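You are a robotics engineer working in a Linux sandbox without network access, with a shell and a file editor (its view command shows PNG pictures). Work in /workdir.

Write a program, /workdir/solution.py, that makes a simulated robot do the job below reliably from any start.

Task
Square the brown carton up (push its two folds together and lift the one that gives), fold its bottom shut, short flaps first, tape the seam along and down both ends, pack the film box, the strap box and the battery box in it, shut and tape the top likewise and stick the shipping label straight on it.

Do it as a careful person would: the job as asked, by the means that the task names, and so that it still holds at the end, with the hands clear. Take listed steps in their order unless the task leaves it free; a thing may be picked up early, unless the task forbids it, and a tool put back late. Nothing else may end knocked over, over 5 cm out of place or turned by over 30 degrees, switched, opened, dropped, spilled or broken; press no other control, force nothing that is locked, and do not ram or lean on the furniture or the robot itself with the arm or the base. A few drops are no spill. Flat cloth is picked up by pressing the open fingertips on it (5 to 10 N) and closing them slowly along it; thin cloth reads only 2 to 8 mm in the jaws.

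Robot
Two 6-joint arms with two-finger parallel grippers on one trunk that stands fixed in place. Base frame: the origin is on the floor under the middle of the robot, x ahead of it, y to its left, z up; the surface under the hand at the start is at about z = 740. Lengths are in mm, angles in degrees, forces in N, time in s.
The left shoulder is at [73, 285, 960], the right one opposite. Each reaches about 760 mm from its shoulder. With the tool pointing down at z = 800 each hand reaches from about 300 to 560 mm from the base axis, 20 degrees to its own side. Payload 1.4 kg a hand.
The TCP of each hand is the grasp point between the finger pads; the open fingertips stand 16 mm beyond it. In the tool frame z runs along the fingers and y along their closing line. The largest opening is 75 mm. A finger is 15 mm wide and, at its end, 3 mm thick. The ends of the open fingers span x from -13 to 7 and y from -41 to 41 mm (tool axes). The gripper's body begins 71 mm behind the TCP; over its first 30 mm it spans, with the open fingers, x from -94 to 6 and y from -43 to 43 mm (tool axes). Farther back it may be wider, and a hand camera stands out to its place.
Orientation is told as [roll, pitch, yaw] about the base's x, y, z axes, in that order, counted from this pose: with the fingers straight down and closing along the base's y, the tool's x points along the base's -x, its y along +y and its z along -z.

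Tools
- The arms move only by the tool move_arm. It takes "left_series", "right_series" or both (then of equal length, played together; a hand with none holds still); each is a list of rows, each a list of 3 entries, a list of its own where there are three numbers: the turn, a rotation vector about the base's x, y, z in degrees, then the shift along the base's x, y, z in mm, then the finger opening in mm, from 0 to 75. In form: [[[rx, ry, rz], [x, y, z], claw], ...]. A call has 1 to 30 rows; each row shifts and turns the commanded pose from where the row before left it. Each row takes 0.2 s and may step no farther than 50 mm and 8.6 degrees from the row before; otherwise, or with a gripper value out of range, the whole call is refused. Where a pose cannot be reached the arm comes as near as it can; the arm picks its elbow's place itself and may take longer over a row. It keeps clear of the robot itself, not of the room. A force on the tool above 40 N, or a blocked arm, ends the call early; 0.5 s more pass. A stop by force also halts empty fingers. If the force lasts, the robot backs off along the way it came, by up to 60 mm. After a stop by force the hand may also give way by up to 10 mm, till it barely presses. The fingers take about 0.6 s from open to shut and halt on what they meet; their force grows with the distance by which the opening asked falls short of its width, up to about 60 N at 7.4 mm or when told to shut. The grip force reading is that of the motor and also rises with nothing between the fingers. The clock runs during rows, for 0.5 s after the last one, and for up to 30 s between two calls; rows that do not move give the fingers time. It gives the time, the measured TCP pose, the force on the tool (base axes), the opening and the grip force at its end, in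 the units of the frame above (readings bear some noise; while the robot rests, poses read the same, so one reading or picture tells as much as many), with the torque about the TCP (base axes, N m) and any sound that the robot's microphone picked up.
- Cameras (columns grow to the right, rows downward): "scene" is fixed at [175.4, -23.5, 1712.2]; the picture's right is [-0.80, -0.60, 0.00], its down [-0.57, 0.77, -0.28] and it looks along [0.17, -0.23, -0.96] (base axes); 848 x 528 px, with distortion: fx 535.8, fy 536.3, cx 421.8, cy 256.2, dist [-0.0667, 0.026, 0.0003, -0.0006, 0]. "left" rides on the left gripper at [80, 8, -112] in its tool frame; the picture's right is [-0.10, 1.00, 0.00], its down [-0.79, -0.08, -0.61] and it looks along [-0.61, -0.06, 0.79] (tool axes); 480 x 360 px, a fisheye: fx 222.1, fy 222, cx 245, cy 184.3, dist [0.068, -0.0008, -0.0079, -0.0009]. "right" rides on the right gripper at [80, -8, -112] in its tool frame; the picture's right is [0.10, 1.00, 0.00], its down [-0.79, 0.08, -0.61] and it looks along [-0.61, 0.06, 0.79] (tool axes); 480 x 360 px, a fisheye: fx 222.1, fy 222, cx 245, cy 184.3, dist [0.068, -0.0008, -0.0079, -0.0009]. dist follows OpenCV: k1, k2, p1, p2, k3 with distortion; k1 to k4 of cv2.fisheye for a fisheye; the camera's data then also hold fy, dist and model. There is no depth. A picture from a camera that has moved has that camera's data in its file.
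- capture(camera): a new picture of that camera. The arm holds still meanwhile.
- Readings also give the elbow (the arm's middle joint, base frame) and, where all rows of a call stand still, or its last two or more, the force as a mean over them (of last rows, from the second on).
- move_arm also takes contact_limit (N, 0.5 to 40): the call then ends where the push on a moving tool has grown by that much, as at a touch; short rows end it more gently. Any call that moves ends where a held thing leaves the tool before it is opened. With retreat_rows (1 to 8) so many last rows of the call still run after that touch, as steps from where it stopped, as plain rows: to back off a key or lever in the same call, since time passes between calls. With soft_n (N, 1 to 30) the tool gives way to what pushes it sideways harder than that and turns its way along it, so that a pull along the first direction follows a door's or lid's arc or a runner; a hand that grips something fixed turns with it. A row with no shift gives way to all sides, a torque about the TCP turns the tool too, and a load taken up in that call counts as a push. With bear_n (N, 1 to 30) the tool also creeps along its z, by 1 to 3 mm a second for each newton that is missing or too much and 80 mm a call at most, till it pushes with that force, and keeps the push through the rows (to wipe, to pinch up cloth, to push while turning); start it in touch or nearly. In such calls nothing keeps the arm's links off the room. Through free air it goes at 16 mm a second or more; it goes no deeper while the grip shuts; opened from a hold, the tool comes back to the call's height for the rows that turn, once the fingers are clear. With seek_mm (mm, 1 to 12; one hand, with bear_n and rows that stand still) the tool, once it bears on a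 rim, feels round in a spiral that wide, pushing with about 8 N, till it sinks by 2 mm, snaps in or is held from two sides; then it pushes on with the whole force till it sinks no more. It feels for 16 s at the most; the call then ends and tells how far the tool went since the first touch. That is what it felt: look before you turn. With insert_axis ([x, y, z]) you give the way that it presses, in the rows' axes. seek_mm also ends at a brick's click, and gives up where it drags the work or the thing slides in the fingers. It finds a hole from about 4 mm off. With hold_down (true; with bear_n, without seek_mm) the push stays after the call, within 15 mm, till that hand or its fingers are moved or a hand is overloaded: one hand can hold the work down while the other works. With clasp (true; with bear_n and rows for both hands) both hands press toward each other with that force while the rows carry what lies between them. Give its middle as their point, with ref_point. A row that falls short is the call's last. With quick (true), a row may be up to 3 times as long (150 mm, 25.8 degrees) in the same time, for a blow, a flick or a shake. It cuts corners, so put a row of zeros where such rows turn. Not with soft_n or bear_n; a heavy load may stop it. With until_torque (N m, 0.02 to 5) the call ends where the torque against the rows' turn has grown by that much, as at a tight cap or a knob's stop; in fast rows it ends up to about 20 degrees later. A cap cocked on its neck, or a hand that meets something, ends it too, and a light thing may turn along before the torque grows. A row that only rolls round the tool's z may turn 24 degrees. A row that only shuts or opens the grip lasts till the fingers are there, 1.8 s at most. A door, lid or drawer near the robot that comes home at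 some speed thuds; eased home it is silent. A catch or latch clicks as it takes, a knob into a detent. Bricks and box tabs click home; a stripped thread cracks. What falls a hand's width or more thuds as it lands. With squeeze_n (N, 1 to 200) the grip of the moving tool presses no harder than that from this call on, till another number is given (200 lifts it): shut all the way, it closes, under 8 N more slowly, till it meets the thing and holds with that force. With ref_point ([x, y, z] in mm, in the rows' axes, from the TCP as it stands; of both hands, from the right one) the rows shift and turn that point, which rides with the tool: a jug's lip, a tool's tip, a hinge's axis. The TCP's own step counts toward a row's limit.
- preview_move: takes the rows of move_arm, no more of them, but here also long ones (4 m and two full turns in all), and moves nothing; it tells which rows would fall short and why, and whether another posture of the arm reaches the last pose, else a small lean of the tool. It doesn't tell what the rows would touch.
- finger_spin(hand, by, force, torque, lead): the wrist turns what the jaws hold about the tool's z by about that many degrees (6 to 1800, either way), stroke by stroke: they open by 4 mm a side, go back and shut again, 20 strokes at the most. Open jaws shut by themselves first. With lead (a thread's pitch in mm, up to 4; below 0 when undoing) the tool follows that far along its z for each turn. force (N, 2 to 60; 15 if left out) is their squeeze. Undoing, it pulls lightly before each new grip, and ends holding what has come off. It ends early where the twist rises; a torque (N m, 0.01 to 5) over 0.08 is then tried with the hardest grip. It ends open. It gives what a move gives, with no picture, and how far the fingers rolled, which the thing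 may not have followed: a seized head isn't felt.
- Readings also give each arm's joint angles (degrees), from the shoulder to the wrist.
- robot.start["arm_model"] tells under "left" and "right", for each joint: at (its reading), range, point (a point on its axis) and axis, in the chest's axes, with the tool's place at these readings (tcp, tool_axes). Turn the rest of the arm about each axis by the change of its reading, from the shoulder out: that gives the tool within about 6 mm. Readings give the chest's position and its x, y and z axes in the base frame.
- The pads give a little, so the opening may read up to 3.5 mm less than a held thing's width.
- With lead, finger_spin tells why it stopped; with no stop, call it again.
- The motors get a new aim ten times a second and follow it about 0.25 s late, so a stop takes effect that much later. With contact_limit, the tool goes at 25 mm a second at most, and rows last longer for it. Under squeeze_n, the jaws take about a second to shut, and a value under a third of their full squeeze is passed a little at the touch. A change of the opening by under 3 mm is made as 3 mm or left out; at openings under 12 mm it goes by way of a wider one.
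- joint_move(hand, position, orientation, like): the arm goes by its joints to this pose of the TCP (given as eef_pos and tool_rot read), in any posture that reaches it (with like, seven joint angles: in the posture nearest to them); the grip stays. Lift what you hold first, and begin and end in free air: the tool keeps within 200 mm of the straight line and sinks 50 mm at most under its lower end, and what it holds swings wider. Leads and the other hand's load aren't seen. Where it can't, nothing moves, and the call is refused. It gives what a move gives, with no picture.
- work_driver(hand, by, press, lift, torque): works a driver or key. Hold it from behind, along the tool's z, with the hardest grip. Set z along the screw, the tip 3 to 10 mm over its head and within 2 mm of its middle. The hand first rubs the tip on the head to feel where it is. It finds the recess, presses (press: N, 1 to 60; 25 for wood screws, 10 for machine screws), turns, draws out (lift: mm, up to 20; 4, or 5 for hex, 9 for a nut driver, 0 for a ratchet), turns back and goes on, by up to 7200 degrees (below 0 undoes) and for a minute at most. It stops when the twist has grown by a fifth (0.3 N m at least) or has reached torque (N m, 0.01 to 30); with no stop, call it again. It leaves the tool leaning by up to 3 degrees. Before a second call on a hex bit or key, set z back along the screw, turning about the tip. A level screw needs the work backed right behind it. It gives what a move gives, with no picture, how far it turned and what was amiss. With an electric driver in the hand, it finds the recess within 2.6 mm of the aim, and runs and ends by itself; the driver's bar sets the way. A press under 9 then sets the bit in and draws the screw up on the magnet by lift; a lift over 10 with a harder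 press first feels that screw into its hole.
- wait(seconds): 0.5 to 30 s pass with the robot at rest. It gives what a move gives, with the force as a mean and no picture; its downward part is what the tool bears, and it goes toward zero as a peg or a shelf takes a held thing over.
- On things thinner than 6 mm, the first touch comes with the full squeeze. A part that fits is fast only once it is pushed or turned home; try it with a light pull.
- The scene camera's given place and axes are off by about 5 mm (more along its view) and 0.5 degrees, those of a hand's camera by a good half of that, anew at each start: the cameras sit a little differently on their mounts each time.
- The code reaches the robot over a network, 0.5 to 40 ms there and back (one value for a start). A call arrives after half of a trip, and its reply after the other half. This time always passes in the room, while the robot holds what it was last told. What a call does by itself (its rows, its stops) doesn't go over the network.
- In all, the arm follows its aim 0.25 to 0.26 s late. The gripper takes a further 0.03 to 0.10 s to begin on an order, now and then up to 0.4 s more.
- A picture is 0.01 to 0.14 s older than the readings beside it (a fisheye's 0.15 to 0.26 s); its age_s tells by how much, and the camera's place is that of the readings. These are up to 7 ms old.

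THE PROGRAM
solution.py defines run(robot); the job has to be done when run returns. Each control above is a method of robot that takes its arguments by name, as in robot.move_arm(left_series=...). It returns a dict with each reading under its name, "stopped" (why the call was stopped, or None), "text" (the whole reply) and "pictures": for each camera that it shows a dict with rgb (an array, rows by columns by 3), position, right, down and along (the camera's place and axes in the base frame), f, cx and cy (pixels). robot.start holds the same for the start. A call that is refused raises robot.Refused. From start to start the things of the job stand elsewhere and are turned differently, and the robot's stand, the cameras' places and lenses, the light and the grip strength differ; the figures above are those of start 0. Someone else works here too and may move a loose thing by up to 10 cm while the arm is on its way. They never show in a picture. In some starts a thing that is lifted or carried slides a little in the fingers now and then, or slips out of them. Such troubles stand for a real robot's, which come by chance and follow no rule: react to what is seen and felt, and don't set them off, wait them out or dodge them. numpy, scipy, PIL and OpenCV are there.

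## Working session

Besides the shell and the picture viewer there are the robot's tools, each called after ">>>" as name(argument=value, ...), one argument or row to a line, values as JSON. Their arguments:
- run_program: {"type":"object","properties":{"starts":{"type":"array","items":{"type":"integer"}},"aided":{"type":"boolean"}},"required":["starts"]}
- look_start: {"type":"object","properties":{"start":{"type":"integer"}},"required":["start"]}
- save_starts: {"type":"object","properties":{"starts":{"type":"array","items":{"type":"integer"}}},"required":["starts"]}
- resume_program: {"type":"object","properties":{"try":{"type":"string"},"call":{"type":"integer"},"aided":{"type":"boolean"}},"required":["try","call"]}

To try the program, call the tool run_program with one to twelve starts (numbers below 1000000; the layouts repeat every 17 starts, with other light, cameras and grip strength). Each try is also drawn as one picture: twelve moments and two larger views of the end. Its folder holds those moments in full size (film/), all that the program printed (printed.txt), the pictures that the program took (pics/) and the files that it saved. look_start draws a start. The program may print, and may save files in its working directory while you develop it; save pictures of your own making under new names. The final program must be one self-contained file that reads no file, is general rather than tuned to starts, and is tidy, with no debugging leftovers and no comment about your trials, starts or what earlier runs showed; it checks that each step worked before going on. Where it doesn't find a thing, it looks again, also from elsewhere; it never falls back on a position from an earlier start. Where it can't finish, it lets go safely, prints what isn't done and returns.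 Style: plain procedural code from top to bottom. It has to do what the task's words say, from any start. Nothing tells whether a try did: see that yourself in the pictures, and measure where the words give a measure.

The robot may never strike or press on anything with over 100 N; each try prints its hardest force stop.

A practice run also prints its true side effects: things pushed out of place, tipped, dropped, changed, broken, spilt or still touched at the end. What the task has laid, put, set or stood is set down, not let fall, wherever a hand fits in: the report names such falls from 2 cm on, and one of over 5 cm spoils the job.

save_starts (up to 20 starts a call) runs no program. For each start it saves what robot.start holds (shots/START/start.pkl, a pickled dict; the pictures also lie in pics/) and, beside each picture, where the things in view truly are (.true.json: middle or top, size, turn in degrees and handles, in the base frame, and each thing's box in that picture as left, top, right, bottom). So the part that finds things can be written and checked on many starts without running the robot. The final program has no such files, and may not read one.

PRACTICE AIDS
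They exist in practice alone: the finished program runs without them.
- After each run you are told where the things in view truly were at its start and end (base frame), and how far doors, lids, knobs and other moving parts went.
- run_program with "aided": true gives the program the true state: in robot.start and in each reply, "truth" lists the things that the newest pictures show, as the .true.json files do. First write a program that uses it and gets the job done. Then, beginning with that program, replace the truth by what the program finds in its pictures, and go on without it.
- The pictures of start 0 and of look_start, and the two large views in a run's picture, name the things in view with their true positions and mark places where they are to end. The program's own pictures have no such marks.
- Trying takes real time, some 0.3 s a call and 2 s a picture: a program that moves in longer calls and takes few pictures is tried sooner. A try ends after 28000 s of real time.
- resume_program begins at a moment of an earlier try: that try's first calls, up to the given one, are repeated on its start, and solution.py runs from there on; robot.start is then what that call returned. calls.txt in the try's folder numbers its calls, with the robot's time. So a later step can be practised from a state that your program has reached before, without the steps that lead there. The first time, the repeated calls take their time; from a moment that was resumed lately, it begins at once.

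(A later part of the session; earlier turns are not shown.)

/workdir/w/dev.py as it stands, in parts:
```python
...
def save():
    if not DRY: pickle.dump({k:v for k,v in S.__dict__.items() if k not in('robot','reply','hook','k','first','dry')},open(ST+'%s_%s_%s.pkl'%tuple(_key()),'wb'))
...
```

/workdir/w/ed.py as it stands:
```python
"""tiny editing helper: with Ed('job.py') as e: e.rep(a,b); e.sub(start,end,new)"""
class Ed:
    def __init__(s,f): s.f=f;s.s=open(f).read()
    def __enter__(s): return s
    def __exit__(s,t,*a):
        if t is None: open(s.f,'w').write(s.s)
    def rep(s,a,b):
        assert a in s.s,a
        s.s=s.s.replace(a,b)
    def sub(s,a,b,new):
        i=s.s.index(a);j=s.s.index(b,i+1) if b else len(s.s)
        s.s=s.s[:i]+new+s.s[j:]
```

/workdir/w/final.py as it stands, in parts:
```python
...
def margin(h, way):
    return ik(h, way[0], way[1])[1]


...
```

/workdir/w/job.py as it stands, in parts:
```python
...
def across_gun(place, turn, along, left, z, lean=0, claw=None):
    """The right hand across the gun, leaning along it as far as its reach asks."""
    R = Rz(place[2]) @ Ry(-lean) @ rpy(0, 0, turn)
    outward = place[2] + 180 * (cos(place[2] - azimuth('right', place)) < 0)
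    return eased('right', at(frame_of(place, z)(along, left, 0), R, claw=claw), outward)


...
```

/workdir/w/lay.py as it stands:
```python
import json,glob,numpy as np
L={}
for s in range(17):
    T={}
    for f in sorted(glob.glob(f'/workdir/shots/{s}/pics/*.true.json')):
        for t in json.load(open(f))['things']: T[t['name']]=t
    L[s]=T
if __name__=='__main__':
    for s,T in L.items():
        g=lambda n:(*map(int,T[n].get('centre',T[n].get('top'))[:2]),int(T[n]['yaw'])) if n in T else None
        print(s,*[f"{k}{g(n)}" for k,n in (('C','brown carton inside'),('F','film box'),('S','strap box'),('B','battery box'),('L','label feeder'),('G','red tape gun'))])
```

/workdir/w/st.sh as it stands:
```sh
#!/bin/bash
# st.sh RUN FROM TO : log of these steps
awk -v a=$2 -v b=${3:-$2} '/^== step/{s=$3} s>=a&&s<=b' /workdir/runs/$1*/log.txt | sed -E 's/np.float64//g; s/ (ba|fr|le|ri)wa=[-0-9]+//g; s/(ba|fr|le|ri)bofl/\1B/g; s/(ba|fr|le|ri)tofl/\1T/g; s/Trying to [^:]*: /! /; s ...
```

```bash
cd /workdir/w; N=60 W=170 ./st.sh 129_start423 19; ls /workdir/runs/129_start423/*.png | tail -8; grep -n "^def take_gun" -B70 -A150 job.py
```

```text
== step 19 call 566 t 1182.7
  scene [447 -184 -1] q0.82 standing  [372 -184 792] 89.0 90
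  see tape gun right [455 -449 27] q0.73  true [454 -455 769] 26.0
 r tip[412 -492 751] err[-2 -2 -2][0 1 -1] F[-2 -1 6] w21.8
 l tip[445 -109 853] err[-3 0 2][1 -1 0] F[-2 1 11] w62.2
    hold  baT=82 frT=81 leT=89 riT=90 [372 -184 792] 89.0 90
 roller [5 -94 14] [2 -1 8] 21.8 1 left [-3 0 -5] 39
 roller [7 45 16] [-4 -4 0] 21.8 4 left [-3 0 -5] 9
    taped  baT=90 frT=90 leT=90 riT=90 [372 -184 792] 89.0 90
heard ['heard: rip', 'heard: rip, rip, rip', 'heard: snap']
STOP row 9 (right hand): the held thing left the tool
! the tape gun has slipped out.
  see tape gun scene [480 -547 104] q0.82 on its roll 
tip gun (180, -15, -10) 13
 r tip[501 -614 768] err[1 -1 3][-1 0 -1] F[-4 3 4] w34.9
  edge w 34.9 gf 57.9 [497 -611 783] ('[475 -551 791]', 106.0, 95) F [-4 3 4] ['heard: rip, snap']
 r tip[468 -620 773] err[-1 1 -1][1 1 -1] F[3 -2 -1] w34.2
  tipped w 34.2 gf 57.1 [456 -618 783] ('[430 -558 791]', 121.0, 137) F [3 -2 -1] ['heard: rip, snap']
  see tape gun scene [414 -552 133] q0.82 face down 
fetch gun True 180 0 12
  see tape gun right [426 -557 133] q0.28  true [417 -557 767] 133.0
  see tape gun scene [414 -552 133] q0.82 face down 
  hang w 22.1 gf 20.7 [288 -512 998] ('[267 -473 916]', 134.0, 123) F [7 -5 -2] ['heard: rip, snap']
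  over w 21.8 gf 55.4 [481 -479 1011] ('[463 -474 922]', -160.0, 102) F [6 -4 -2] ['heard: rip, snap']
  laid w 21.8 gf 55.5 [370 -500 769] ('[281 -502 736]', -170.0, 161) F [-7 3 0] ['heard: rip, snap']
  see tape gun scene [912 -314 174] q0.25 face down 
  see tape gun right [337 -248 -6] q0.22 on its roll below 
  see tape gun right [904 70 27] q0.25 face down 
  see tape gun left [381 451 53] q0.25 face down below 
  see tape gun left [499 -282 -38] q0.25  
  see tape gun right [415 -114 -99] q0.25 on its roller below 
  see tape gun right [466 -206 -139] q0.25 on its roll 
  see tape gun right [422 -181 -33] q0.25 on its nose below 
  see tape gun right [458 -147 -119] q0.25 on its roll 
  see tape gun left [318 461 84] q0.25 face down below 
  see tape gun left [546 -336 90] q0.25  
! the tape gun is nowhere to be seen.
  see tape gun scene [912 -314 172] q0.25 face down 
  see tape gun right [402 -245 2] q0.25 on its nose below 
  see tape gun right [474 -205 -140] q0.25 on its roll 
  see tape gun left [383 452 47] q0.25 face down below 
  see tape gun left [500 -281 -35] q0.25  
  see tape gun right [403 -242 1] q0.25 on its nose below 
  see tape gun right [904 70 27] q0.25 face down 
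  see tape gun right [421 -181 -33] q0.25 on its nose below 
  see tape gun right [478 -156 -130] q0.25 on its roll 
  see tape gun left [333 476 86] q0.25 face down below 
  see tape gun left [552 -340 99] q0.25  
! the tape gun is nowhere to be seen.
  see tape gun scene [912 -314 174] q0.25 face down 
  see tape gun right [406 -238 0] q0.25 on its nose below 
  see tape gun right [473 -204 -139] q0.25 on its roll 
  see tape gun left [383 452 46] q0.25 face down below 
  see tape gun left [830 -718 68] q0.25 face down 
  see tape gun right [334 -252 -4] q0.22 on its roll below 
  see tape gun right [908 66 27] q0.25 face down 
  see tape gun right [443 -142 -91] q0.25 on its roll below 
  see tape gun right [498 -167 -138] q0.25 on its roll 
  see tape gun left [334 477 86] q0.25 face down below 
  see tape gun left [549 -338 97] q0.25  
/workdir/runs/129_start423/s59_see.png
/workdir/runs/129_start423/s60_hold.png
/workdir/runs/129_start423/s61_taped.png
/workdir/runs/129_start423/s62_edge.png
/workdir/runs/129_start423/s63_tipped.png
/workdir/runs/129_start423/s64_hang.png
/workdir/runs/129_start423/s65_over.png
/workdir/runs/129_start423/s66_laid.png
634-    print('fetch gun', face_down, turn, more, round(merit((turn, more))))  # DEV
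635-    if merit((turn, more)) < -10:
636-        return draw_gun_nearer()
637-    travel(right=taking(turn, 110, 75))
638-    check(still_there('right', 'tape gun'), 'the tape gun has moved')
639-    move(speed=15, rest=1, right=taking(turn))
640-    move(rest=7, options=dict(squeeze_n=18), right=taking(turn, claw=0))
641-    check(holds('right', 18, 30), 'the tape gun is not in the fingers')
642-    S.load['right'] = (5, vec(0, 0, 100))
643-    yaws = S.things['tape gun'][2] + turn, goal[2] + more + turn + 180 * face_down
644-    hanging = [at((285, -510, 998), rpy(0, 0, yaw)) for yaw in yaws]
645-    move(speed=12, turn=4, swing=True, rest=2, right=[taking(turn, 110), hanging[0]])
646-    rel('hang')  # DEV
647-    move(rest=5, options=dict(squeeze_n=200), right=hanging[0])
648-    move(speed=15, turn=5, swing=True, right=[hanging[1], laying(turn, more)[0]])
649-    rel('over')  # DEV
650-    S.load['right'] = None
651-    move(speed=10, turn=4, rest=1, right=laying(turn, more)[1:-1])
652-    rel('laid')  # DEV
653-    grip(3, right=60)
654-    move(speed=20, right=laying(turn, more)[-1])
655-
656-
657-def over_handle(place, up=0, claw=None):
658-    """The right hand on the gun's handle the other way round than for taping, which reaches farther."""
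659-    return eased('right', at(frame_of(place, HANDLE + up)(-50, -17, 0), rpy(0, -5, place[2]), claw=claw), place[2])
660-
661-
662-def slide_gun(goal):
663-    travel(right=over_handle(S.things['tape gun'], 110, 75))
664-    check(still_there('right', 'tape gun'), 'the tape gun has moved')
665-    place = S.things['tape gun']
666-    move(speed=15, rest=1, right=over_handle(place))
667-    grip(4, right=0)
668-    move(speed=10, turn=3, rest=2, right=[over_handle(place, 10), over_handle(goal, 10), over_handle(goal)])
669-    grip(3, right=60)
670-    move(speed=20, right=over_handle(goal, 120))
671-
672-
673-def shift_gun(goal):
674-    """Brings the gun to lie face up at the goal, wherever and however it lies now."""
675-    for _ in range(6):
676-        find('tape gun')
677-        place, lie = S.things['tape gun'], S.lies['tape gun']
678-        off = abs(place - goal) if lie == 'face up' else np.full(3, np.inf)
679-        S.gun_astray = (off > (20, 20, 10)).any()
680-        if not S.gun_astray:
681-            return
682-        if (off < (160, 160, 55)).all() and margin('right', over_handle(place)) > -1:
683-            slide_gun(goal)
684-        elif lie in ('face up', 'face down'):
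685-            fetch_gun_back(goal)
686-        else:
687-            tip_gun_over()
688-    raise Trouble('the tape gun does not lie as it should')
689-
690-
691-def hub_breadth():
692-    """How many pixels broad the right camera sees the red hub of the gun in its hand."""
693-    tones = glance('right')['tones'][:100]
694-    return (tones[..., 0] + tones[..., 1] / 2 > 0.68).sum(1).max()
695-
696-
697-def carry_gun(*ways, speed=30):
698-    move(speed=speed, swing=True, right=list(ways))
699-    breadth = hub_breadth()
700-    if abs(breadth - S.hub) > 3: print('   hub', S.hub, breadth)  # DEV
701-    check(abs(breadth - S.hub) < 0.055 * S.hub, 'the tape gun has slid in the fingers')
702-
703-
704:def take_gun():
705-    before = S.things['tape gun']
706-    travel(right=over_gun(swivelled(before), 75))
707-    if not still_there('right', 'tape gun'):
708-        S.gun_home, S.gun_astray = S.gun_home + S.things['tape gun'] - before, True
709-        raise Trouble('the tape gun has been moved')
710-    place, S.gun_astray = swivelled(S.things['tape gun']), True
711-    if gun_reach(place) < -2:
712-        slide_gun(handy(place))
713-        raise Trouble('the tape gun lay too far off')
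714-    S.things['tape gun'] = place
715-    move(speed=15, rest=1, right=[at_handle(place, 50), at_handle(place)])
716-    grip(4, right=0)
717-    grip(3, right=0)
718-    show('right')  # DEV
719-    check(holds('right', 18, 27), 'the tape gun is not in the fingers')
720-    S.hub, S.load['right'] = hub_breadth(), (5, gun_point(18, -3))
721-
722-
723-def put_gun_down():
724-    place = S.things['tape gun']
725-    check(holds('right', 18, 27), 'the tape gun has slipped out')
726-    move(swing=True, right=over_gun(place))
727-    move(speed=15, rest=1, right=[at_handle(place, 60), at_handle(place, 12)])
728-    S.load['right'] = None
729-    move(speed=8, rest=1, right=at_handle(place))
730-    grip(3, right=60)
731-    move(speed=20, right=[at_handle(place, 60), over_gun(place)])
732-
733-
734-def at_roller(place, y, up, slope, push=0, down=0):
735-    """The gun's roller on the line of the seam; at slope 90 its handle points straight up."""
736-    t = Rz(place[2])[:, 1]
737-    u, v = -cos(slope) * t - sin(slope) * UP, cos(slope) * UP - sin(slope) * t
738-    R = frame(u * sin(GUN_LEAN) - np.cross(u, v) * cos(GUN_LEAN), x=u)
739-    return at(frame_of(place, S.hinge + 2)(0, y, up), R, gun_point(138, -48), push * t - down * UP)
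740-
741-
742-def beside_carton():
743-    """The upright gun to the right of the carton, no higher than it has to be and well inside the table's edge."""
744-    return at_roller(vec(max(S.carton[0], S.edges[0] + 150), *S.carton[1:]), -190, 72, 100)
745-
746-
747-def on_ridge(place, up, down=0, claw=75):
748-    """The open left fingers astride the long flaps."""
749-    way = tip(frame_of(place, S.hinge + 2)(0, 75, up), rpy(0, -46, place[2] - 78), -down * UP, claw)
750-    return eased('left', way, place[2] - 78)
751-
752-
753-def brace(place, push=0, out=0, up=0):
754-    """The shut left fingers against the left wall, where they take up the roller's push."""
755-    p = frame_of(place, S.hinge - 18)(0, HALF_LENGTH + out, up)
756-    return tip(p, rpy(0, -60, place[2] - 90), Rz(place[2]) @ vec(0, -push, 0), 0)
757-
758-
759-def roller_place():
760-    """Where the roller is, in the carton's axes and from the middle of the seam."""
761-    p, R = pose('right')
762-    return (p + R @ gun_point(138, -48) - frame_of(S.carton, S.hinge + 2)(0, 0, 0)) @ Rz(S.carton[2])
763-
764-
765-def unwound():
766-    """How often the tape has been heard coming off its roll."""
767-    return ' '.join(S.heard).count('rip')
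768-
769-
770-def snapped():
771-    return 'snap' in ' '.join(S.heard)
772-
773-
774-def roll(*stages, braced=False):
775-    """Takes the roller through these stages. If braced, the left hand pushes back as hard as the roller pushes."""
776-    ways = dict(right=[at_roller(S.carton, *stage) for stage in stages])
777-    if braced:
778-        ways['left'] = [brace(S.carton, stage[3]) for stage in stages]
779-    move(speed=8, rest=1, **ways)
780-    print(' roller', I(roller_place()), I(S.reply['right_wrist_force']), width('right'), unwound(), 'left', I(lag('left')), round(np.linalg.norm(S.sent['right'][0] - read_pose('right')[0])))  # DEV
781-
782-
783-def roll_along_seam():
784-    """Rolls the tape on past the middle of the seam, and pulls it off against the blade."""
785-    check(roller_place()[2] > 0, 'the roller has missed the top')
786-    before = unwound()
787-    roll((35, 12.5, 90, 1, 6))
788-    shot('taped')  # DEV
789-    check(unwound() > before + 1, 'the tape does not stick on the seam')
790-    check(not snapped(), 'the tape has torn')
791-    stages = (35, 14, 118, 0, 3), (20, 60, 120), (-40, 72, 115)
792-    move(speed=12, right=[at_roller(S.carton, *stage) for stage in stages])
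793-    print('heard', S.heard)  # DEV
794-    if not snapped():
795-        move(speed=12, right=at_roller(S.carton, -150, 110, 105))
796-    move(right=beside_carton())
797-    check(snapped(), 'the tape has not been cut off')
798-
799-
800-def tack_seam():
801-    """While the left hand holds the long flaps down, joins them with a first strip."""
802-    place, S.heard = S.carton, []
803-    approach(left=on_ridge(place, 75))
804-    weight = 62 / softness('left', on_ridge(place, 6), UP)
805-    move(speed=8, rest=2, left=[on_ridge(place, *stage) for stage in ((50,), (25, 5, 70), (6, weight, 62))])
806-    show('left'); shot('hold')  # DEV
807-    carry_gun(beside_carton())
808-    move(speed=15, right=at_roller(place, -90, 30, 90))
809-    roll((-90, 12, 90, 0, 3), (-90, 12, 90, 0, 6.5))
810-    roll_along_seam()
811-    move(speed=12, left=[on_ridge(place, 8, 2, 62), on_ridge(place, 75)])
812-
813-
814-def lay_strip():
815-    """While the left hand backs the carton, tapes up its right end and on along the seam."""
816-    place, S.heard = S.carton, []
817-    approach(left=brace(place, 0, 30, 70))
818-    carry_gun(beside_carton())
819-    move(speed=15, left=brace(place, 0, 20), right=at_roller(place, -150, -40, 108))
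820-    roll(*[(-126, -43, 108, push) for push in (0, 2, 3.5, 5, 6)], braced=True)
821-    roll((-126, -30, 106, 6, -1))
822-    z = -30 - roller_place()[2]
823-    roll((-126, z - 8, 104, 6, -1))
824-    check(unwound(), 'the tape does not stick on the wall')
825-    y = roller_place()[1]
826-    roll((y, z - 6, 102, 1, -1), (y + 1, z + 18, 97, 1, -1), (y + 7, z + 20, 95, 1, -1), braced=True)
827-    y += 7 + np.clip(y + 24 - roller_place()[1], -8, 20)
828-    roll((y, z + 20, 92, 1, -1), (y, 12, 90, 1, 3), (y, 12, 90, 1, 6.5))
829-    roll_along_seam()
830-    move(speed=15, left=[brace(place, 0, 20), brace(place, 0, 30, 70)])
831-
832-
833-def tape_end():
834-    """Tapes the carton's right end and that half of its seam, and puts the gun back."""
835-    if S.gun_astray:
836-        shift_gun(handy(S.gun_home))
837-    see_standing()
838-    take_gun()
839-    try:
840-        carry_gun(at_handle(S.things['tape gun'], 60), over_gun(S.things['tape gun']), speed=15)
841-        if S.flaps['near'] < 90:
842-            tack_seam()
843-        lay_strip()
844-    except Trouble:
845-        if np.linalg.norm(roller_place()) < 200:
846-            away = [at_roller(S.carton, roller_place()[1] - 15, 60, 105), beside_carton()]
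847-            move(speed=12, left=shifted('left', 0), right=away)
848-        raise
849-    finally:
850-        put_gun_down()
851-    S.flaps.update(far=90, near=90)
852-    S.gun_astray = False
853-
854-
```

```bash
cd /workdir/w; sed -n 515,656p job.py
```

```text
def gun_point(along, left):
    """A point of the gun, in the axes of the hand that holds it."""
    return vec((along + 60) * cos(GUN_LEAN), -(left + 17), (along + 60) * sin(GUN_LEAN))


def at_handle(place, up=0, claw=None):
    """The right hand on the handle of the lying gun, in the grip for taping."""
    u = Rz(place[2])[:, 0]
    return at(frame_of(place, HANDLE + up)(-60, -17, 0), frame(u * sin(GUN_LEAN) - UP * cos(GUN_LEAN), x=u), claw=claw)


def over_gun(place, claw=None):
    p, R = at_handle(place, 120)[:2]
    inward = Rz(azimuth('right', p)) @ vec(-10, 0, 0)
    ways = [at(p + k * inward, R, claw=claw) for k in range(5)]
    return next((way for way in ways if margin('right', way) > 4), ways[-1])


def gun_reach(place):
    return min(margin('right', at_handle(place, up)) for up in (0, 70))


def swivelled(place):
    """The gun's place once the closing jaws have turned it about its handle as far as the wrist needs."""
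    handle = frame_of(place)(-60, -17, 0)
    places = [vec(*(handle - Rz(yaw) @ vec(-60, -17, 0))[:2], yaw) for yaw in place[2] + np.arange(16)]
    return next((p for p in places if gun_reach(p) > 1.5), max(places, key=gun_reach))


def handy(place):
    """The nearest place toward the right arm's base at which the gun is in easy reach."""
    places = [place - Rz(azimuth('right', place)) @ vec(inward, 0, 0) for inward in range(0, 140, 10)]
    return next((p for p in places if gun_reach(swivelled(p)) > 1.5 and np.hypot(*(p[:2] - (60, -300))) < 570), place)


def across_gun(place, turn, along, left, z, lean=0, claw=None):
    """The right hand across the gun, leaning along it as far as its reach asks."""
    R = Rz(place[2]) @ Ry(-lean) @ rpy(0, 0, turn)
    outward = place[2] + 180 * (cos(place[2] - azimuth('right', place)) < 0)
    return eased('right', at(frame_of(place, z)(along, left, 0), R, claw=claw), outward)


def draw_gun_by_roll():
    """Takes a gun that stands far off on its edge by its roll, and draws it toward the arm's base."""
    place, corners = S.things['tape gun'], SHAPES['tape gun'][S.lies['tape gun']][0][1][0]
    along, _, z = corners[:36].mean(0) + 38 * UP
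    turn = max((0, 180), key=lambda turn: margin('right', across_gun(place, turn, along, 0, z)))
    goal = place - Rz(azimuth('right', place)) @ vec(120, 0, 0)
    check(margin('right', across_gun(place, turn, along, 0, z)) > -5, 'the tape gun is out of reach')
    travel(right=across_gun(place, turn, along, 0, z + 50, claw=75))
    move(speed=15, rest=1, right=across_gun(place, turn, along, 0, z))
    grip(4, right=0)
    show('right'); rel('roll')  # DEV
    move(speed=10, rest=2, right=across_gun(goal, turn, along, 0, z))
    show('right'); rel('drawn')  # DEV
    grip(3, right=75)
    move(right=across_gun(goal, turn, along, 0, z + 70))


def tip_gun_over():
    """Takes a gun that stands on its edge by its handle, and tips it until it comes to lie flat."""
    def ways(turn, lean, roll):
        side = np.sign(roll)
        edge, stages = vec(0, -24 * side, 0), ((roll, 0, 80), (roll, 0, 0), (45 * side, 30, 0), (50 * side, 50, 0))
        return [at(frame_of(place, TABLE + up)(edge + Rx(tipped * side) @ (handle - edge)),
                   Rz(place[2]) @ Rx(rolled) @ Ry(-lean) @ rpy(0, 0, turn)) for rolled, tipped, up in stages]

    def merit(how):
        lying = frame_of(place, TABLE + 25)(20, -80 * np.sign(how[2]), 0)
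        free = min(room(lying[None], 50, 'tape gun'), lying[0] - S.edges[0], 15)
        reach = min(leeway('right', way, 'tape gun') for way in ways(*how))
        return min(free, reach) - abs(how[1]) / 10 - abs(how[2]) / 20

    place, corners = S.things['tape gun'], SHAPES['tape gun'][S.lies['tape gun']][1][1][0]
    handle = 0.3 * corners[:4].mean(0) + 0.7 * corners[4:].mean(0) - TABLE * UP
    how = max(product((0, 180), (-15, 0, 20, 40), (-45, -25, -10, 10, 25, 45)), key=merit)
    print('tip gun', how, round(merit(how)))  # DEV
    if merit(how) < -20:
        return draw_gun_by_roll()
    above, down, *tipping = ways(*how)
    travel(right=at(*above[:2], claw=75))
    move(speed=15, rest=1, right=down)
    grip(4, right=0)
    show('right'); rel('edge')  # DEV
    move(speed=10, turn=4, rest=2, right=tipping)
    show('right'); rel('tipped')  # DEV
    grip(4, right=75)
    move(speed=15, right=eased('right', shifted('right', 30 * UP - 70 * S.aim['right'][1][:, 2])))


def draw_gun_nearer():
    """Draws the shut fingers across the handle of a gun that lies far off, toward the arm's base."""
    def way(outside, z):
        p = frame_of(place, z)(-80, outside * np.copysign(1, sin(azimuth('right', place) - place[2])), 0)
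        return eased('right', tip(p, rpy(0, 0, azimuth('right', p)), claw=0))

    place = S.things['tape gun']
    check(leeway('right', way(60, 757), 'tape gun') > -5, 'the tape gun is out of reach')
    travel(right=way(60, 757))
    move(speed=8, rest=3, right=way(-70, 757))
    move(right=way(-70, 900))


def fetch_gun_back(goal):
    """Lifts a gun that has fallen, lets it swing down in loose fingers, and lays it face up near the goal."""
    def taking(turn, up=0, claw=None):
        return across_gun(S.things['tape gun'], turn, -92, 17 if face_down else -17, 763 + up, claw=claw)

    def laying(turn, more):
        stages = (20, 1000, 55), (20, 945, 55), (-35, 900, 45), (-75, 835, 25), (-92, HANDLE, 5), (-92, 880, 5)
        return [across_gun(goal + (0, -2 * more, more), turn + 180 * face_down, along, -17, z, lean)
                for along, z, lean in stages]

    def merit(how):
        ways = taking(how[0]), taking(how[0], 110), *laying(*how)
        return min(*[leeway('right', way, 'tape gun') for way in ways], 12) - how[1] / 20

    face_down = S.lies['tape gun'] == 'face down'
    turn, more = max(((turn, more) for turn in (0, 180) for more in range(0, 50, 10)), key=merit)
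    print('fetch gun', face_down, turn, more, round(merit((turn, more))))  # DEV
    if merit((turn, more)) < -10:
        return draw_gun_nearer()
    travel(right=taking(turn, 110, 75))
    check(still_there('right', 'tape gun'), 'the tape gun has moved')
    move(speed=15, rest=1, right=taking(turn))
    move(rest=7, options=dict(squeeze_n=18), right=taking(turn, claw=0))
    check(holds('right', 18, 30), 'the tape gun is not in the fingers')
    S.load['right'] = (5, vec(0, 0, 100))
    yaws = S.things['tape gun'][2] + turn, goal[2] + more + turn + 180 * face_down
    hanging = [at((285, -510, 998), rpy(0, 0, yaw)) for yaw in yaws]
    move(speed=12, turn=4, swing=True, rest=2, right=[taking(turn, 110), hanging[0]])
    rel('hang')  # DEV
    move(rest=5, options=dict(squeeze_n=200), right=hanging[0])
    move(speed=15, turn=5, swing=True, right=[hanging[1], laying(turn, more)[0]])
    rel('over')  # DEV
    S.load['right'] = None
    move(speed=10, turn=4, rest=1, right=laying(turn, more)[1:-1])
    rel('laid')  # DEV
    grip(3, right=60)
    move(speed=20, right=laying(turn, more)[-1])
```

View /workdir/runs/129_start423/s66_laid.png

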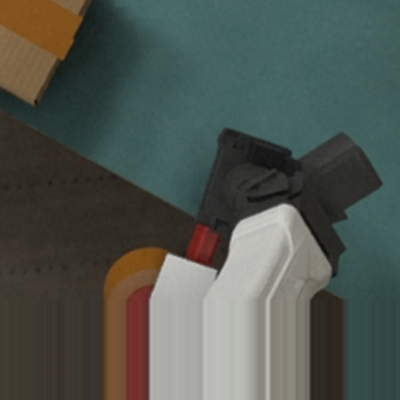

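```bash
cd /workdir/runs; grep -E "^fetch gun|^  (hang|over|laid) w" $(ls -d 1[01][0-9]_*/log.txt 12[0-9]_*/log.txt 2>/dev/null) | sed -e 's/\/log.txt:/ /' -e "s/F \[.*//" | cut -c1-130 | tail -120; grep -n "def rel" -A5 ../w/dbg.py
```

```text
103_start73 fetch gun False 0 0 -194
103_start73 fetch gun False 0 0 -194
103_start73 fetch gun False 0 0 -194
105_start57 fetch gun True 180 0 12
105_start57   hang w 22.0 gf 18.8 [279 -508 1001] ('[260 -480 913]', 154.0, 111) 
105_start57   over w 21.8 gf 53.9 [428 -620 1005] ('[478 -599 924]', 9.0, 56) 
105_start57   laid w 21.8 gf 55.1 [333 -647 783] ('[427 -618 770]', 10.0, 2) 
105_start57 fetch gun False 180 10 12
105_start57   hang w 22.0 gf 19.0 [286 -511 999] ('[258 -485 907]', 115.0, 63) 
105_start57   over w 21.8 gf 54.7 [427 -635 997] ('[517 -589 974]', 21.0, 10) 
105_start57   laid w 21.8 gf 54.7 [342 -673 779] ('[429 -623 772]', 22.0, 2) 
105_start68 fetch gun True 180 0 12
105_start68   hang w 21.9 gf 14.5 [283 -512 997] ('[282 -489 898]', 148.0, 96) 
105_start68   over w 21.6 gf 58.7 [376 -672 1004] ('[440 -648 923]', 9.0, 42) 
105_start68 fetch gun True 180 0 12
105_start68   hang w 22.1 gf 17.5 [285 -511 997] ('[314 -488 894]', 79.0, 105) 
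105_start68   over w 21.9 gf 58.9 [379 -674 1003] ('[443 -650 914]', 9.0, 51) 
105_start68   laid w 21.9 gf 59.4 [287 -704 786] ('[392 -669 770]', 11.0, 2) 
105_start73 fetch gun True 180 0 12
105_start73   hang w 22.0 gf 18.2 [286 -511 999] ('[276 -460 920]', 117.0, 124) 
105_start73   over w 21.7 gf 51.0 [438 -629 1007] ('[467 -604 921]', 7.0, 70) 
105_start73   laid w 21.7 gf 52.0 [351 -664 785] ('[437 -630 774]', 9.0, 5) 
105_start73 fetch gun True 180 0 12
105_start73   hang w 22.0 gf 19.3 [287 -513 999] ('[263 -469 908]', 136.0, 122) 
105_start73   over w 21.7 gf 50.9 [438 -628 1007] ('[478 -602 915]', 6.0, 68) 
105_start73   laid w 21.7 gf 51.7 [351 -662 783] ('[448 -626 775]', 9.0, 5) 
105_start73 fetch gun True 180 0 12
105_start73   hang w 22.0 gf 18.6 [284 -509 997] ('[292 -458 914]', 98.0, 118) 
105_start73   over w 21.7 gf 51.6 [438 -629 1005] ('[473 -603 918]', 8.0, 62) 
105_start73   laid w 21.7 gf 51.1 [346 -659 785] ('[433 -625 770]', 9.0, 3) 
106_start101 fetch gun False 180 20 11
106_start101   hang w 22.0 gf 20.2 [287 -511 998] ('[266 -466 916]', 100.0, 61) 
106_start101   over w 21.8 gf 54.9 [482 -561 1001] ('[560 -504 991]', 30.0, 8) 
106_start101   laid w 21.8 gf 54.5 [404 -610 780] ('[478 -548 779]', 32.0, 5) 
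107_start68 fetch gun False 0 0 12
107_start68   hang w 22.1 gf 20.6 [284 -514 1000] ('[284 -463 922]', 78.0, 60) 
107_start68   over w 21.9 gf 58.9 [376 -673 1002] ('[469 -642 995]', 11.0, 5) 
107_start68   laid w 21.9 gf 60.3 [290 -700 776] ('[381 -665 771]', 12.0, 2) 
107_start73 fetch gun True 180 0 12
107_start73   hang w 22.0 gf 19.4 [286 -514 998] ('[287 -459 917]', 106.0, 127) 
107_start73   over w 21.7 gf 51.3 [442 -630 1007] ('[473 -604 919]', 6.0, 72) 
107_start73   laid w 21.7 gf 50.8 [354 -668 784] ('[444 -635 776]', 8.0, 7) 
107_start73 fetch gun True 180 0 12
107_start73   hang w 22.0 gf 18.2 [286 -512 997] ('[257 -472 906]', 149.0, 114) 
107_start73   over w 21.7 gf 50.9 [438 -630 1006] ('[478 -602 916]', 7.0, 60) 
107_start73   laid w 21.7 gf 52.3 [347 -658 783] ('[439 -623 770]', 9.0, 2) 
108_start111 fetch gun True 180 0 12
108_start111   hang w 22.0 gf 20.2 [285 -514 999] ('[284 -467 918]', 115.0, 122) 
108_start111   over w 21.8 gf 54.4 [386 -527 1004] ('[420 -509 914]', 9.0, 67) 
108_start111   laid w 21.8 gf 55.1 [300 -566 785] ('[391 -540 770]', 9.0, 4) 
108_start111 fetch gun True 180 0 12
108_start111   hang w 22.0 gf 20.8 [285 -514 999] ('[263 -473 904]', 137.0, 122) 
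108_start111   over w 21.8 gf 54.4 [387 -526 1002] ('[431 -506 904]', 9.0, 68) 
108_start111   laid w 21.8 gf 55.3 [301 -564 780] ('[408 -537 771]', 8.0, 4) 
108_start111 fetch gun True 180 0 12
108_start111   hang w 22.0 gf 19.1 [285 -512 1000] ('[270 -468 911]', 131.0, 122) 
108_start111   over w 21.8 gf 54.2 [387 -527 1003] ('[428 -508 909]', 9.0, 67) 
108_start111   laid w 21.8 gf 55.0 [319 -566 783] ('[421 -538 771]', 9.0, 5) 
108_start57 fetch gun True 180 0 12
108_start57   hang w 22.0 gf 18.1 [285 -515 997] ('[270 -483 896]', 146.0, 116) 
108_start57   over w 21.8 gf 53.9 [432 -622 1005] ('[491 -599 914]', 9.0, 61) 
108_start57   laid w 21.8 gf 54.1 [338 -652 778] ('[448 -620 772]', 10.0, 3) 
108_start57 fetch gun True 180 0 12
108_start57   hang w 22.0 gf 19.6 [286 -513 997] ('[278 -476 901]', 130.0, 112) 
108_start57   over w 21.8 gf 54.1 [430 -624 1002] ('[483 -602 912]', 9.0, 57) 
108_start57   laid w 21.8 gf 54.9 [338 -653 785] ('[441 -622 770]', 10.0, 2) 
108_start57 fetch gun True 180 0 12
108_start57   hang w 22.0 gf 19.1 [284 -515 996] ('[276 -479 900]', 135.0, 111) 
108_start57   over w 21.8 gf 54.0 [431 -623 1004] ('[485 -601 915]', 9.0, 56) 
108_start57   laid w 21.8 gf 55.1 [338 -652 784] ('[440 -620 770]', 10.0, 2) 
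108_start68 fetch gun True 180 0 12
108_start68   hang w 22.1 gf 17.6 [286 -511 998] ('[278 -476 894]', 139.0, 111) 
108_start68   over w 21.9 gf 59.2 [380 -672 1004] ('[442 -649 912]', 9.0, 56) 
108_start68   laid w 21.9 gf 59.8 [299 -707 783] ('[411 -671 770]', 11.0, 3) 
108_start68 fetch gun True 180 0 12
108_start68   hang w 21.9 gf 15.1 [279 -512 997] ('[273 -482 911]', 143.0, 113) 
108_start68   over w 21.9 gf 58.6 [378 -673 1007] ('[426 -652 925]', 8.0, 61) 
108_start68   laid w 21.9 gf 60.0 [295 -709 782] ('[392 -676 770]', 10.0, 4) 
108_start68 fetch gun True 180 0 12
108_start68   hang w 22.1 gf 15.9 [279 -510 998] ('[291 -478 896]', 115.0, 106) 
108_start68   over w 21.9 gf 58.7 [375 -671 1004] ('[440 -647 918]', 9.0, 52) 
112_start208 fetch gun True 180 0 12
112_start208   hang w 21.9 gf 18.3 [287 -511 997] ('[279 -473 905]', 124.0, 111) 
112_start208   over w 21.9 gf 52.2 [439 -480 1003] ('[483 -460 915]', 9.0, 57) 
112_start208   laid w 21.9 gf 54.2 [350 -509 783] ('[442 -479 770]', 9.0, 2) 
112_start209 fetch gun True 180 0 12
112_start209   hang w 22.0 gf 18.7 [287 -508 1000] ('[315 -473 909]', 76.0, 117) 
112_start209   over w 21.7 gf 51.0 [435 -629 1006] ('[478 -609 914]', 7.0, 62) 
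112_start209   laid w 21.7 gf 51.9 [352 -658 785] ('[453 -629 771]', 9.0, 3) 
112_start211 fetch gun False 180 20 11
112_start211   hang w 22.0 gf 19.6 [293 -514 997] ('[250 -505 906]', 129.0, 67) 
112_start211   over w 21.7 gf 53.0 [439 -552 998] ('[506 -493 978]', 31.0, 11) 
112_start211   laid w 21.7 gf 53.3 [355 -601 774] ('[419 -544 773]', 32.0, 2) 
113_start223 fetch gun True 180 0 12
113_start223   hang w 21.8 gf 20.5 [287 -514 997] ('[276 -470 913]', 130.0, 123) 
113_start223   over w 21.8 gf 55.6 [482 -681 1013] ('[525 -660 923]', 6.0, 67) 
113_start223   laid w 21.8 gf 55.8 [387 -719 788] ('[486 -689 775]', 8.0, 6) 
123_start261 fetch gun True 180 0 12
123_start261 fetch gun True 180 0 12
123_start261   hang w 21.9 gf 19.9 [287 -512 998] ('[273 -476 898]', 137.0, 112) 
123_start261   over w 21.8 gf 54.2 [429 -627 1007] ('[484 -608 911]', 8.0, 58) 
123_start261   laid w 21.8 gf 55.1 [340 -655 784] ('[448 -625 770]', 9.0, 2) 
123_start268 fetch gun False 180 10 7
123_start268   hang w 22.1 gf 19.1 [286 -511 998] ('[254 -481 911]', 119.0, 60) 
123_start268   over w 21.8 gf 55.2 [523 -684 991] ('[617 -636 992]', 21.0, 2) 
123_start268   laid w 21.8 gf 55.3 [439 -728 791] ('[527 -676 781]', 23.0, 7) 
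123_start268 fetch gun False 180 0 -111
124_start267 fetch gun False 180 10 12
124_start267   hang w 22.1 gf 18.2 [283 -501 996] ('[248 -493 905]', 122.0, 70) 
124_start267   over w 21.8 gf 49.5 [431 -674 998] ('[512 -635 971]', 21.0, 17) 
124_start267   laid w 21.8 gf 49.4 [343 -709 776] ('[422 -672 775]', 21.0, 3) 
129_start411 fetch gun False 0 0 1
129_start411 fetch gun False 0 0 -48
129_start421 fetch gun True 180 0 12
129_start421   hang w 21.9 gf 18.7 [287 -512 999] ('[268 -477 907]', 146.0, 119) 
129_start421   over w 21.9 gf 55.8 [525 -670 1012] ('[582 -646 925]', 8.0, 60) 
129_start423 fetch gun True 180 0 12
129_start423   hang w 22.1 gf 20.7 [288 -512 998] ('[267 -473 916]', 134.0, 123) 
129_start423   over w 21.8 gf 55.4 [481 -479 1011] ('[463 -474 922]', -160.0, 102) 
129_start423   laid w 21.8 gf 55.5 [370 -500 769] ('[281 -502 736]', -170.0, 161) 
80:def rel(tag):
81-    if D.dry or not D.shots: return
82-    pic=take('scene');t=D.truth.get('red tape gun');p,R=pose('right')
83-    print(' ',tag,'w',width('right'),'gf',S.reply['right_grasp_force'],I(p),t and (I(t['centre']),t['yaw'],t.get('tilt')),'F',I(S.reply['right_wrist_force']),S.heard[-2:])
84-    crop(pic,p-vec(0,0,80),250,tag)
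```

```bash
cd /workdir/w; cat > t96.py <<'E'
from mc import *
S.arm=dict(DRAWING)
nose=np.array([(150,-48,0),(150,-20,25),(150,-20,-25),(138,-62,25),(138,-62,-25)],float)
for goal in ((456,-468,10),(460,-455,26),(410,-480,10),(500,-660,10),(360,-530,10),(410,-625,10),(350,-666,10)):
  for H in (998,1015,1030):
    goal=vec(*goal)
    a=at((285,-510,H),rpy(0,0,goal[2]+360));b=across_gun(goal,360,20,-17,H+2,55)
    qa,qb=ik('right',*a[:2])[0],ik('right',*b[:2])[0]
    zs=[]
    for t in np.linspace(0,1,11):
        p,R=fk('right',qa+(qb-qa)*t)
        # gun axis in tool axes: 33 degrees back toward the camera side
        u=R@vec(sin(33),0,cos(33));v=R@vec(0,1,0)
        zs.append((p[2],min((p+242*u+s*40*v)[2] for s in (1,-1))))
    print(goal,H,round(margin('right',a)),round(margin('right',b)),np.round(zs).astype(int)[:,0].min(),np.round(zs).astype(int)[:,1])
E
python3 t96.py; grep -n "64\|65" /workdir/runs/129_start423/calls.txt | head -0; grep -n "gun_home" job.py
```

```text
[ 456. -468.   10.] 998 7 54 975 [795 774 757 744 736 733 734 739 748 761 776]
[ 456. -468.   10.] 1015 3 54 993 [812 791 774 761 754 750 751 757 765 778 793]
[ 456. -468.   10.] 1030 -1 54 1008 [827 806 789 777 769 766 767 772 781 793 808]
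[ 460. -455.   26.] 998 7 43 977 [795 774 758 746 738 735 736 741 749 761 776]
[ 460. -455.   26.] 1015 3 43 994 [812 791 775 763 755 752 753 758 766 778 793]
[ 460. -455.   26.] 1030 0 43 1009 [827 806 790 778 770 767 768 773 781 793 808]
[ 410. -480.   10.] 998 7 50 977 [795 774 758 746 739 735 736 741 750 761 776]
[ 410. -480.   10.] 1015 3 50 994 [812 791 775 763 756 753 754 759 767 778 793]
[ 410. -480.   10.] 1030 -1 50 1010 [827 807 790 779 771 768 769 774 782 793 808]
[ 500. -660.   10.] 998 7 9 986 [795 777 763 752 746 744 745 750 758 769 782]
[ 500. -660.   10.] 1015 3 13 998 [812 791 774 763 757 755 758 766 777 791 807]
[ 500. -660.   10.] 1030 -1 7 1014 [827 806 790 778 772 771 774 781 792 806 822]
[ 360. -530.   10.] 998 7 42 978 [795 775 759 747 739 736 736 741 749 761 776]
[ 360. -530.   10.] 1015 3 42 995 [812 792 776 764 756 753 754 758 766 778 793]
[ 360. -530.   10.] 1030 -1 42 1011 [827 807 791 779 772 768 769 773 782 793 808]
[ 410. -625.   10.] 998 7 41 980 [795 775 760 748 741 737 738 742 750 762 776]
[ 410. -625.   10.] 1015 3 39 997 [812 792 777 765 758 754 755 759 767 778 793]
[ 410. -625.   10.] 1030 -1 35 1012 [827 807 792 780 773 769 770 774 782 793 808]
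[ 350. -666.   10.] 998 7 30 983 [795 777 762 751 743 739 739 743 751 762 776]
[ 350. -666.   10.] 1015 3 26 1000 [812 794 779 768 760 756 756 760 768 779 793]
[ 350. -666.   10.] 1030 -1 21 1015 [827 809 794 783 775 771 772 775 783 794 808]
199:    S.gun_home = S.things['tape gun']
708:        S.gun_home, S.gun_astray = S.gun_home + S.things['tape gun'] - before, True
836:        shift_gun(handy(S.gun_home))
1306:    shift_gun(S.gun_home)
```

View /workdir/runs/129_start423/s65_over.png

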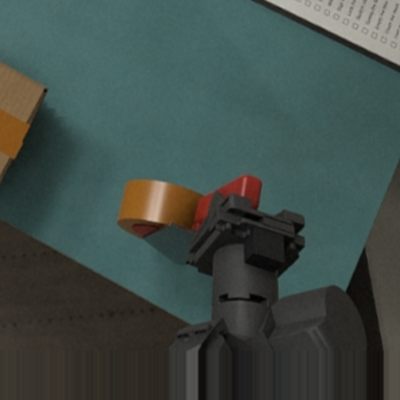

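```bash
cd /workdir/w; cat > t96.py <<'E'
from mc import *
S.arm=dict(DRAWING)
for goal in ((456,-468,10),(460,-455,26),(410,-480,10),(500,-660,10),(514,-666,10),(360,-530,10),(410,-625,10),(350,-666,10)):
  for H,H2 in ((998,1060),(1005,1070),(1005,1090)):
    goal=vec(*goal)
    a=at((285,-510,H),rpy(0,0,goal[2]+360));b=across_gun(goal,360,20,-17,H2,55)
    qa,qb=ik('right',*a[:2])[0],ik('right',*b[:2])[0]
    zs=[]
    for t in np.linspace(0,1,11):
        p,R=fk('right',qa+(qb-qa)*t)
        u=R@vec(sin(33),0,cos(33));v=R@vec(0,1,0)
        zs.append((p[2],min((p+242*u+s*40*v)[2] for s in (1,-1))))
    print(goal,H,H2,round(margin('right',a)),round(margin('right',b)),round(np.degrees(np.arccos(-b[1][2,2]))),np.round(zs).astype(int)[:,1])
E
python3 t96.py
```

```text
[ 456. -468.   10.] 998 1060 7 53 55 [795 780 769 762 761 763 770 781 796 815 836]
[ 456. -468.   10.] 1005 1070 5 51 55 [802 787 776 770 769 772 779 791 806 824 846]
[ 456. -468.   10.] 1005 1090 5 46 55 [802 789 780 776 777 782 791 805 822 842 866]
[ 460. -455.   26.] 998 1060 7 40 55 [795 780 770 764 762 765 772 783 798 815 836]
[ 460. -455.   26.] 1005 1070 6 37 55 [802 788 778 772 771 774 781 792 807 825 846]
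[ 460. -455.   26.] 1005 1090 6 32 55 [802 790 782 778 779 784 793 806 823 843 866]
[ 410. -480.   10.] 998 1060 7 50 55 [795 780 770 764 763 766 773 783 798 815 836]
[ 410. -480.   10.] 1005 1070 5 48 55 [802 788 778 772 771 774 781 792 807 825 846]
[ 410. -480.   10.] 1005 1090 5 43 55 [802 790 782 778 779 784 793 806 823 843 866]
[ 500. -660.   10.] 998 1060 7 7 67 [795 778 766 760 760 766 777 793 812 835 859]
[ 500. -660.   10.] 1005 1070 5 14 71 [802 781 768 761 762 769 783 802 825 852 879]
[ 500. -660.   10.] 1005 1090 5 6 71 [802 784 773 769 772 781 797 818 843 870 899]
[ 514. -666.   10.] 998 1060 7 10 71 [795 775 762 755 756 763 777 795 818 843 869]
[ 514. -666.   10.] 1005 1070 5 6 71 [802 783 770 764 765 773 786 805 828 853 879]
[ 514. -666.   10.] 1005 1090 5 9 75 [802 781 768 764 768 779 797 821 849 879 910]
[ 360. -530.   10.] 998 1060 7 40 55 [795 781 771 765 763 766 772 783 797 815 836]
[ 360. -530.   10.] 1005 1070 5 38 55 [802 788 778 773 771 774 781 792 807 825 846]
[ 360. -530.   10.] 1005 1090 5 33 55 [802 790 782 779 779 784 793 806 823 843 866]
[ 410. -625.   10.] 998 1060 7 26 55 [795 782 773 767 766 768 775 785 799 816 836]
[ 410. -625.   10.] 1005 1070 5 21 55 [802 789 780 775 774 777 784 795 809 826 846]
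[ 410. -625.   10.] 1005 1090 5 11 55 [802 792 786 783 784 789 798 810 826 844 866]
[ 350. -666.   10.] 998 1060 7 13 55 [795 784 775 771 769 772 778 787 800 816 836]
[ 350. -666.   10.] 1005 1070 5 9 55 [802 791 784 779 779 781 788 797 810 826 846]
[ 350. -666.   10.] 1005 1090 5 7 59 [802 791 785 782 783 789 798 811 828 849 872]
```

```bash
cd /workdir/w; python3 - <<'E'
from ed import Ed
with Ed('job.py') as e:
    e.rep("stages = (20, 1000, 55), (20, 945, 55), (-35, 900, 45), (-75, 835, 25), (-92, HANDLE, 5), (-92, 880, 5)",
          "stages = (20, 1070, 55), (20, 945, 55), (-35, 900, 45), (-75, 835, 25), (-92, HANDLE, 5), (-92, 880, 5)")
    e.rep("at((285, -510, 998), rpy(0, 0, yaw))","at((285, -510, 1002), rpy(0, 0, yaw))")
E
grep -h -A5 " rake" /workdir/runs/129_start42[134]/log.txt | cut -c1-150; N=70 W=150 ./st.sh 129_start411 22
```

```text
 rake film box right [35, 10, 120] [18, 17, 32, 26, 31]
 r tip[734 -12 778] err[0 6 7][0 -1 1] F[-7 -2 4] w0.0
    raked  babofl=90 bawa=92 frbofl=90 lebofl=90 ribofl=90 riwa=88 [333 -272 792] 91.0 90
  see film box scene [582 -130 -4] q0.88  true [587 -128 759] -6.0
 relay film box 18 right 180 (30, 0, 10) [ 565. -120.  270.]
  see film box right [586 -128 -6] q0.82  true [587 -128 759] -6.0
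 r tip[594 -129 763] err[0 2 2][0 0 0] F[0 0 3] w74.8
 r tip[593 -124 803] err[-2 -1 -7][-1 0 0] F[0 -2 -4] w57.8
--
 rake film box left [-35, 0, 120] [6, 5, 9, 14, 35]
 l tip[750 26 773] err[1 -10 2][-1 -2 -1] F[3 -2 5] w0.0
    raked  babofl=90 batofl=-1 bawa=93 frbofl=90 ribofl=90 riwa=87 [368 -182 792] 87.0 90
  see film box scene [597 124 -33] q0.77  true [596 121 759] -34.0
 relay film box -99 None None None None
 rake film box left [35, 10, 120] [20, 7, 2, 17, 15]
 l tip[683 100 770] err[-4 -10 4][-1 0 -1] F[1 0 3] w0.0
  see film box scene [482 162 -39] q0.80  true [483 160 759] -39.0
 relay film box 24 left 180 (15, 0, 0) [440.  90. 120.]
  see film box left [487 158 -38] q0.81  true [483 160 759] -39.0
 l tip[487 153 759] err[-3 -2 -1][0 0 0] F[1 1 3] w74.2
--
 rake film box left [-35, 30, 120] [31, 31, 21, 20, 38]
 l tip[668 92 765] err[1 -2 -1][0 0 0] F[0 0 2] w0.0
    raked  bawa=93 frbofl=90 frtofl=1 lebofl=90 lewa=87 riwa=87 [371 -177 792] 89.0 90
  see film box scene [460 71 4] q0.84  true [463 75 759] 4.0
 relay film box 25 left 180 (30, 0, 0) [458.  60. 120.]
  see film box left [462 74 6] q0.79  true [463 75 759] 4.0
 l tip[469 74 756] err[0 -1 -5][0 0 0] F[1 0 3] w74.9
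 l tip[474 72 805] err[4 -2 -6][0 0 1] F[0 0 -5] w55.5
== step 22 call 759 t 1618.5
  scene [418 -190 0] q0.72 standing  [494 -188 792] -88.0 90
  see tape gun right [498 -530 26] q0.70  true [495 -540 769] 25.0
 r tip[453 -570 753] err[-2 0 -1][0 0 -1] F[0 -2 4] w21.7
   hub 163 150
! the tape gun has slid in the fingers.
  see tape gun scene [520 -546 58] q0.51  
  see tape gun right [499 -529 27] q0.73  below true [502 -542 769] 25.0
  see tape gun right [508 -533 25] q0.47  true [502 -542 769] 25.0
  see tape gun scene [531 -566 60] q0.55  
  see tape gun right [506 -541 13] q0.73  below true [508 -554 769] 12.0
  scene [418 -190 0] q0.72 standing  [494 -188 792] -88.0 90
  see tape gun right [512 -544 13] q0.64  true [508 -554 769] 12.0
 r tip[460 -575 753] err[0 -2 -1][-1 0 -1] F[0 -2 5] w21.7
 roller [35 -128 7] [2 -8 7] 21.7 1 left [7 4 0] 63
STOP row 4 (right hand): the held thing left the tool
! the tape gun has slipped out.
  see tape gun scene [488 -586 -27] q0.31  
  see tape gun right [453 -604 35] q0.11 on its nose below true [529 -643 769] 83.0
  see tape gun right [528 -629 83] q0.54  true [529 -643 769] 83.0
  see tape gun left [393 -111 -20] q0.23 on its nose below 
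  see tape gun left [529 -610 82] q0.52  
  see tape gun right [497 -625 116] q0.27 on its roll below true [529 -643 769] 83.0
  see tape gun right [526 -630 84] q0.54  true [529 -643 769] 83.0
  see tape gun right [475 -206 40] q0.24  below 
  see tape gun right [488 -610 14] q0.45  
  see tape gun left [304 435 81] q0.25 face down below 
  see tape gun left [512 -265 99] q0.25  
fetch gun False 0 0 1
UNREACH right [ 533. -723. 1010.] [ -29.   65.   29.   48.  138. -122.]
UNREACH right [ 533. -723.  873.] [ -30.   83.   17.   54.  136. -120.]
UNREACH right [ 533. -723.  873.] [ -30.   83.   17.   54.  136. -120.]
  see tape gun right [534 -638 82] q0.20  true [529 -643 769] 83.0
UNREACH right [ 533. -723. 1010.] [ -29.   65.   29.   48.  138. -122.]
  see tape gun scene [488 -586 -27] q0.31  
  see tape gun right [512 -576 148] q0.19 on its roll below true [529 -643 769] 83.0
  see tape gun right [525 -629 83] q0.65  true [529 -643 769] 83.0
UNREACH right [ 533. -723. 1010.] [ -29.   65.   29.   48.  138. -122.]
UNREACH right [ 533. -723.  873.] [ -30.   83.   17.   54.  136. -120.]
UNREACH right [ 531. -722.  763.] [ -30.   97.   14.   44.  136. -120.]
UNREACH right [ 531. -722.  763.] [ -30.   97.   14.   44.  136. -120.]
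! the tape gun is not in the fingers.
UNREACH right [ 531. -722.  763.] [ -30.   97.   14.   44.  136. -120.]
  see tape gun scene [549 -621 60] q0.44  
  see tape gun right [427 -168 -108] q0.04 on its roll below 
  see tape gun right [559 -618 81] q0.44  
  see tape gun left [390 -117 -24] q0.23 on its nose below 
  see tape gun left [560 -599 78] q0.51  
  see tape gun right [435 -155 -72] q0.04 on its roller below 
  see tape gun right [557 -618 80] q0.46  
  see tape gun right [473 -196 40] q0.24  below 
  see tape gun right [525 -603 22] q0.41  
  see tape gun left [303 444 78] q0.25 face down below 
  see tape gun left [512 -266 99] q0.25  
fetch gun False 0 0 -48
  see tape gun scene [508 -602 56] q0.46  
  see tape gun right [491 -587 32] q0.60  below true [494 -601 769] 30.0
  see tape gun right [491 -587 31] q0.61  true [494 -601 769] 30.0
  see tape gun left [364 418 43] q0.25 face down below 
  see tape gun left [496 -578 30] q0.63  
  see tape gun right [493 -587 32] q0.59  below true [494 -601 769] 30.0
  see tape gun right [492 -587 31] q0.60  true [494 -601 769] 30.0
  see tape gun right [477 -201 45] q0.24  below 
  see tape gun right [486 -583 18] q0.48  
  see tape gun left [304 436 81] q0.25 face down below 
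  see tape gun left [1048 -18 78] q0.25 face down 
  see tape gun right [503 -590 30] q0.35  true [494 -601 769] 30.0
  see tape gun scene [540 -570 59] q0.54  
  see tape gun right [517 -545 14] q0.75  below true [518 -559 769] 12.0
  scene [417 -202 -1] q0.72 standing  [493 -203 792] -90.0 90
```

```bash
cd /workdir/runs/129_start411; grep "see tape gun scene" log.txt | head -5; ls pics | grep scene.png | tail -12; python3 - <<'E'
from PIL import Image
import glob
f=sorted(glob.glob('pics/*scene.png'))
a=[Image.open(x) for x in (f[2],f[-14])]
o=Image.new('RGB',(848,1056));o.paste(a[0],(0,0));o.paste(a[1],(0,528));o.save('/tmp/v.png');print(f[2],f[-14])
E
```

```text
  see tape gun scene [536 -578 58] q0.56  
  see tape gun scene [536 -578 58] q0.56  
  see tape gun scene [522 -556 56] q0.54  
  see tape gun scene [531 -566 52] q0.56  
  see tape gun scene [520 -546 58] q0.51  
804_scene.png
820_scene.png
836_scene.png
841_scene.png
857_scene.png
872_scene.png
899_scene.png
912_scene.png
939_scene.png
971_scene.png
976_scene.png
992_scene.png
pics/004_scene.png pics/787_scene.png
```

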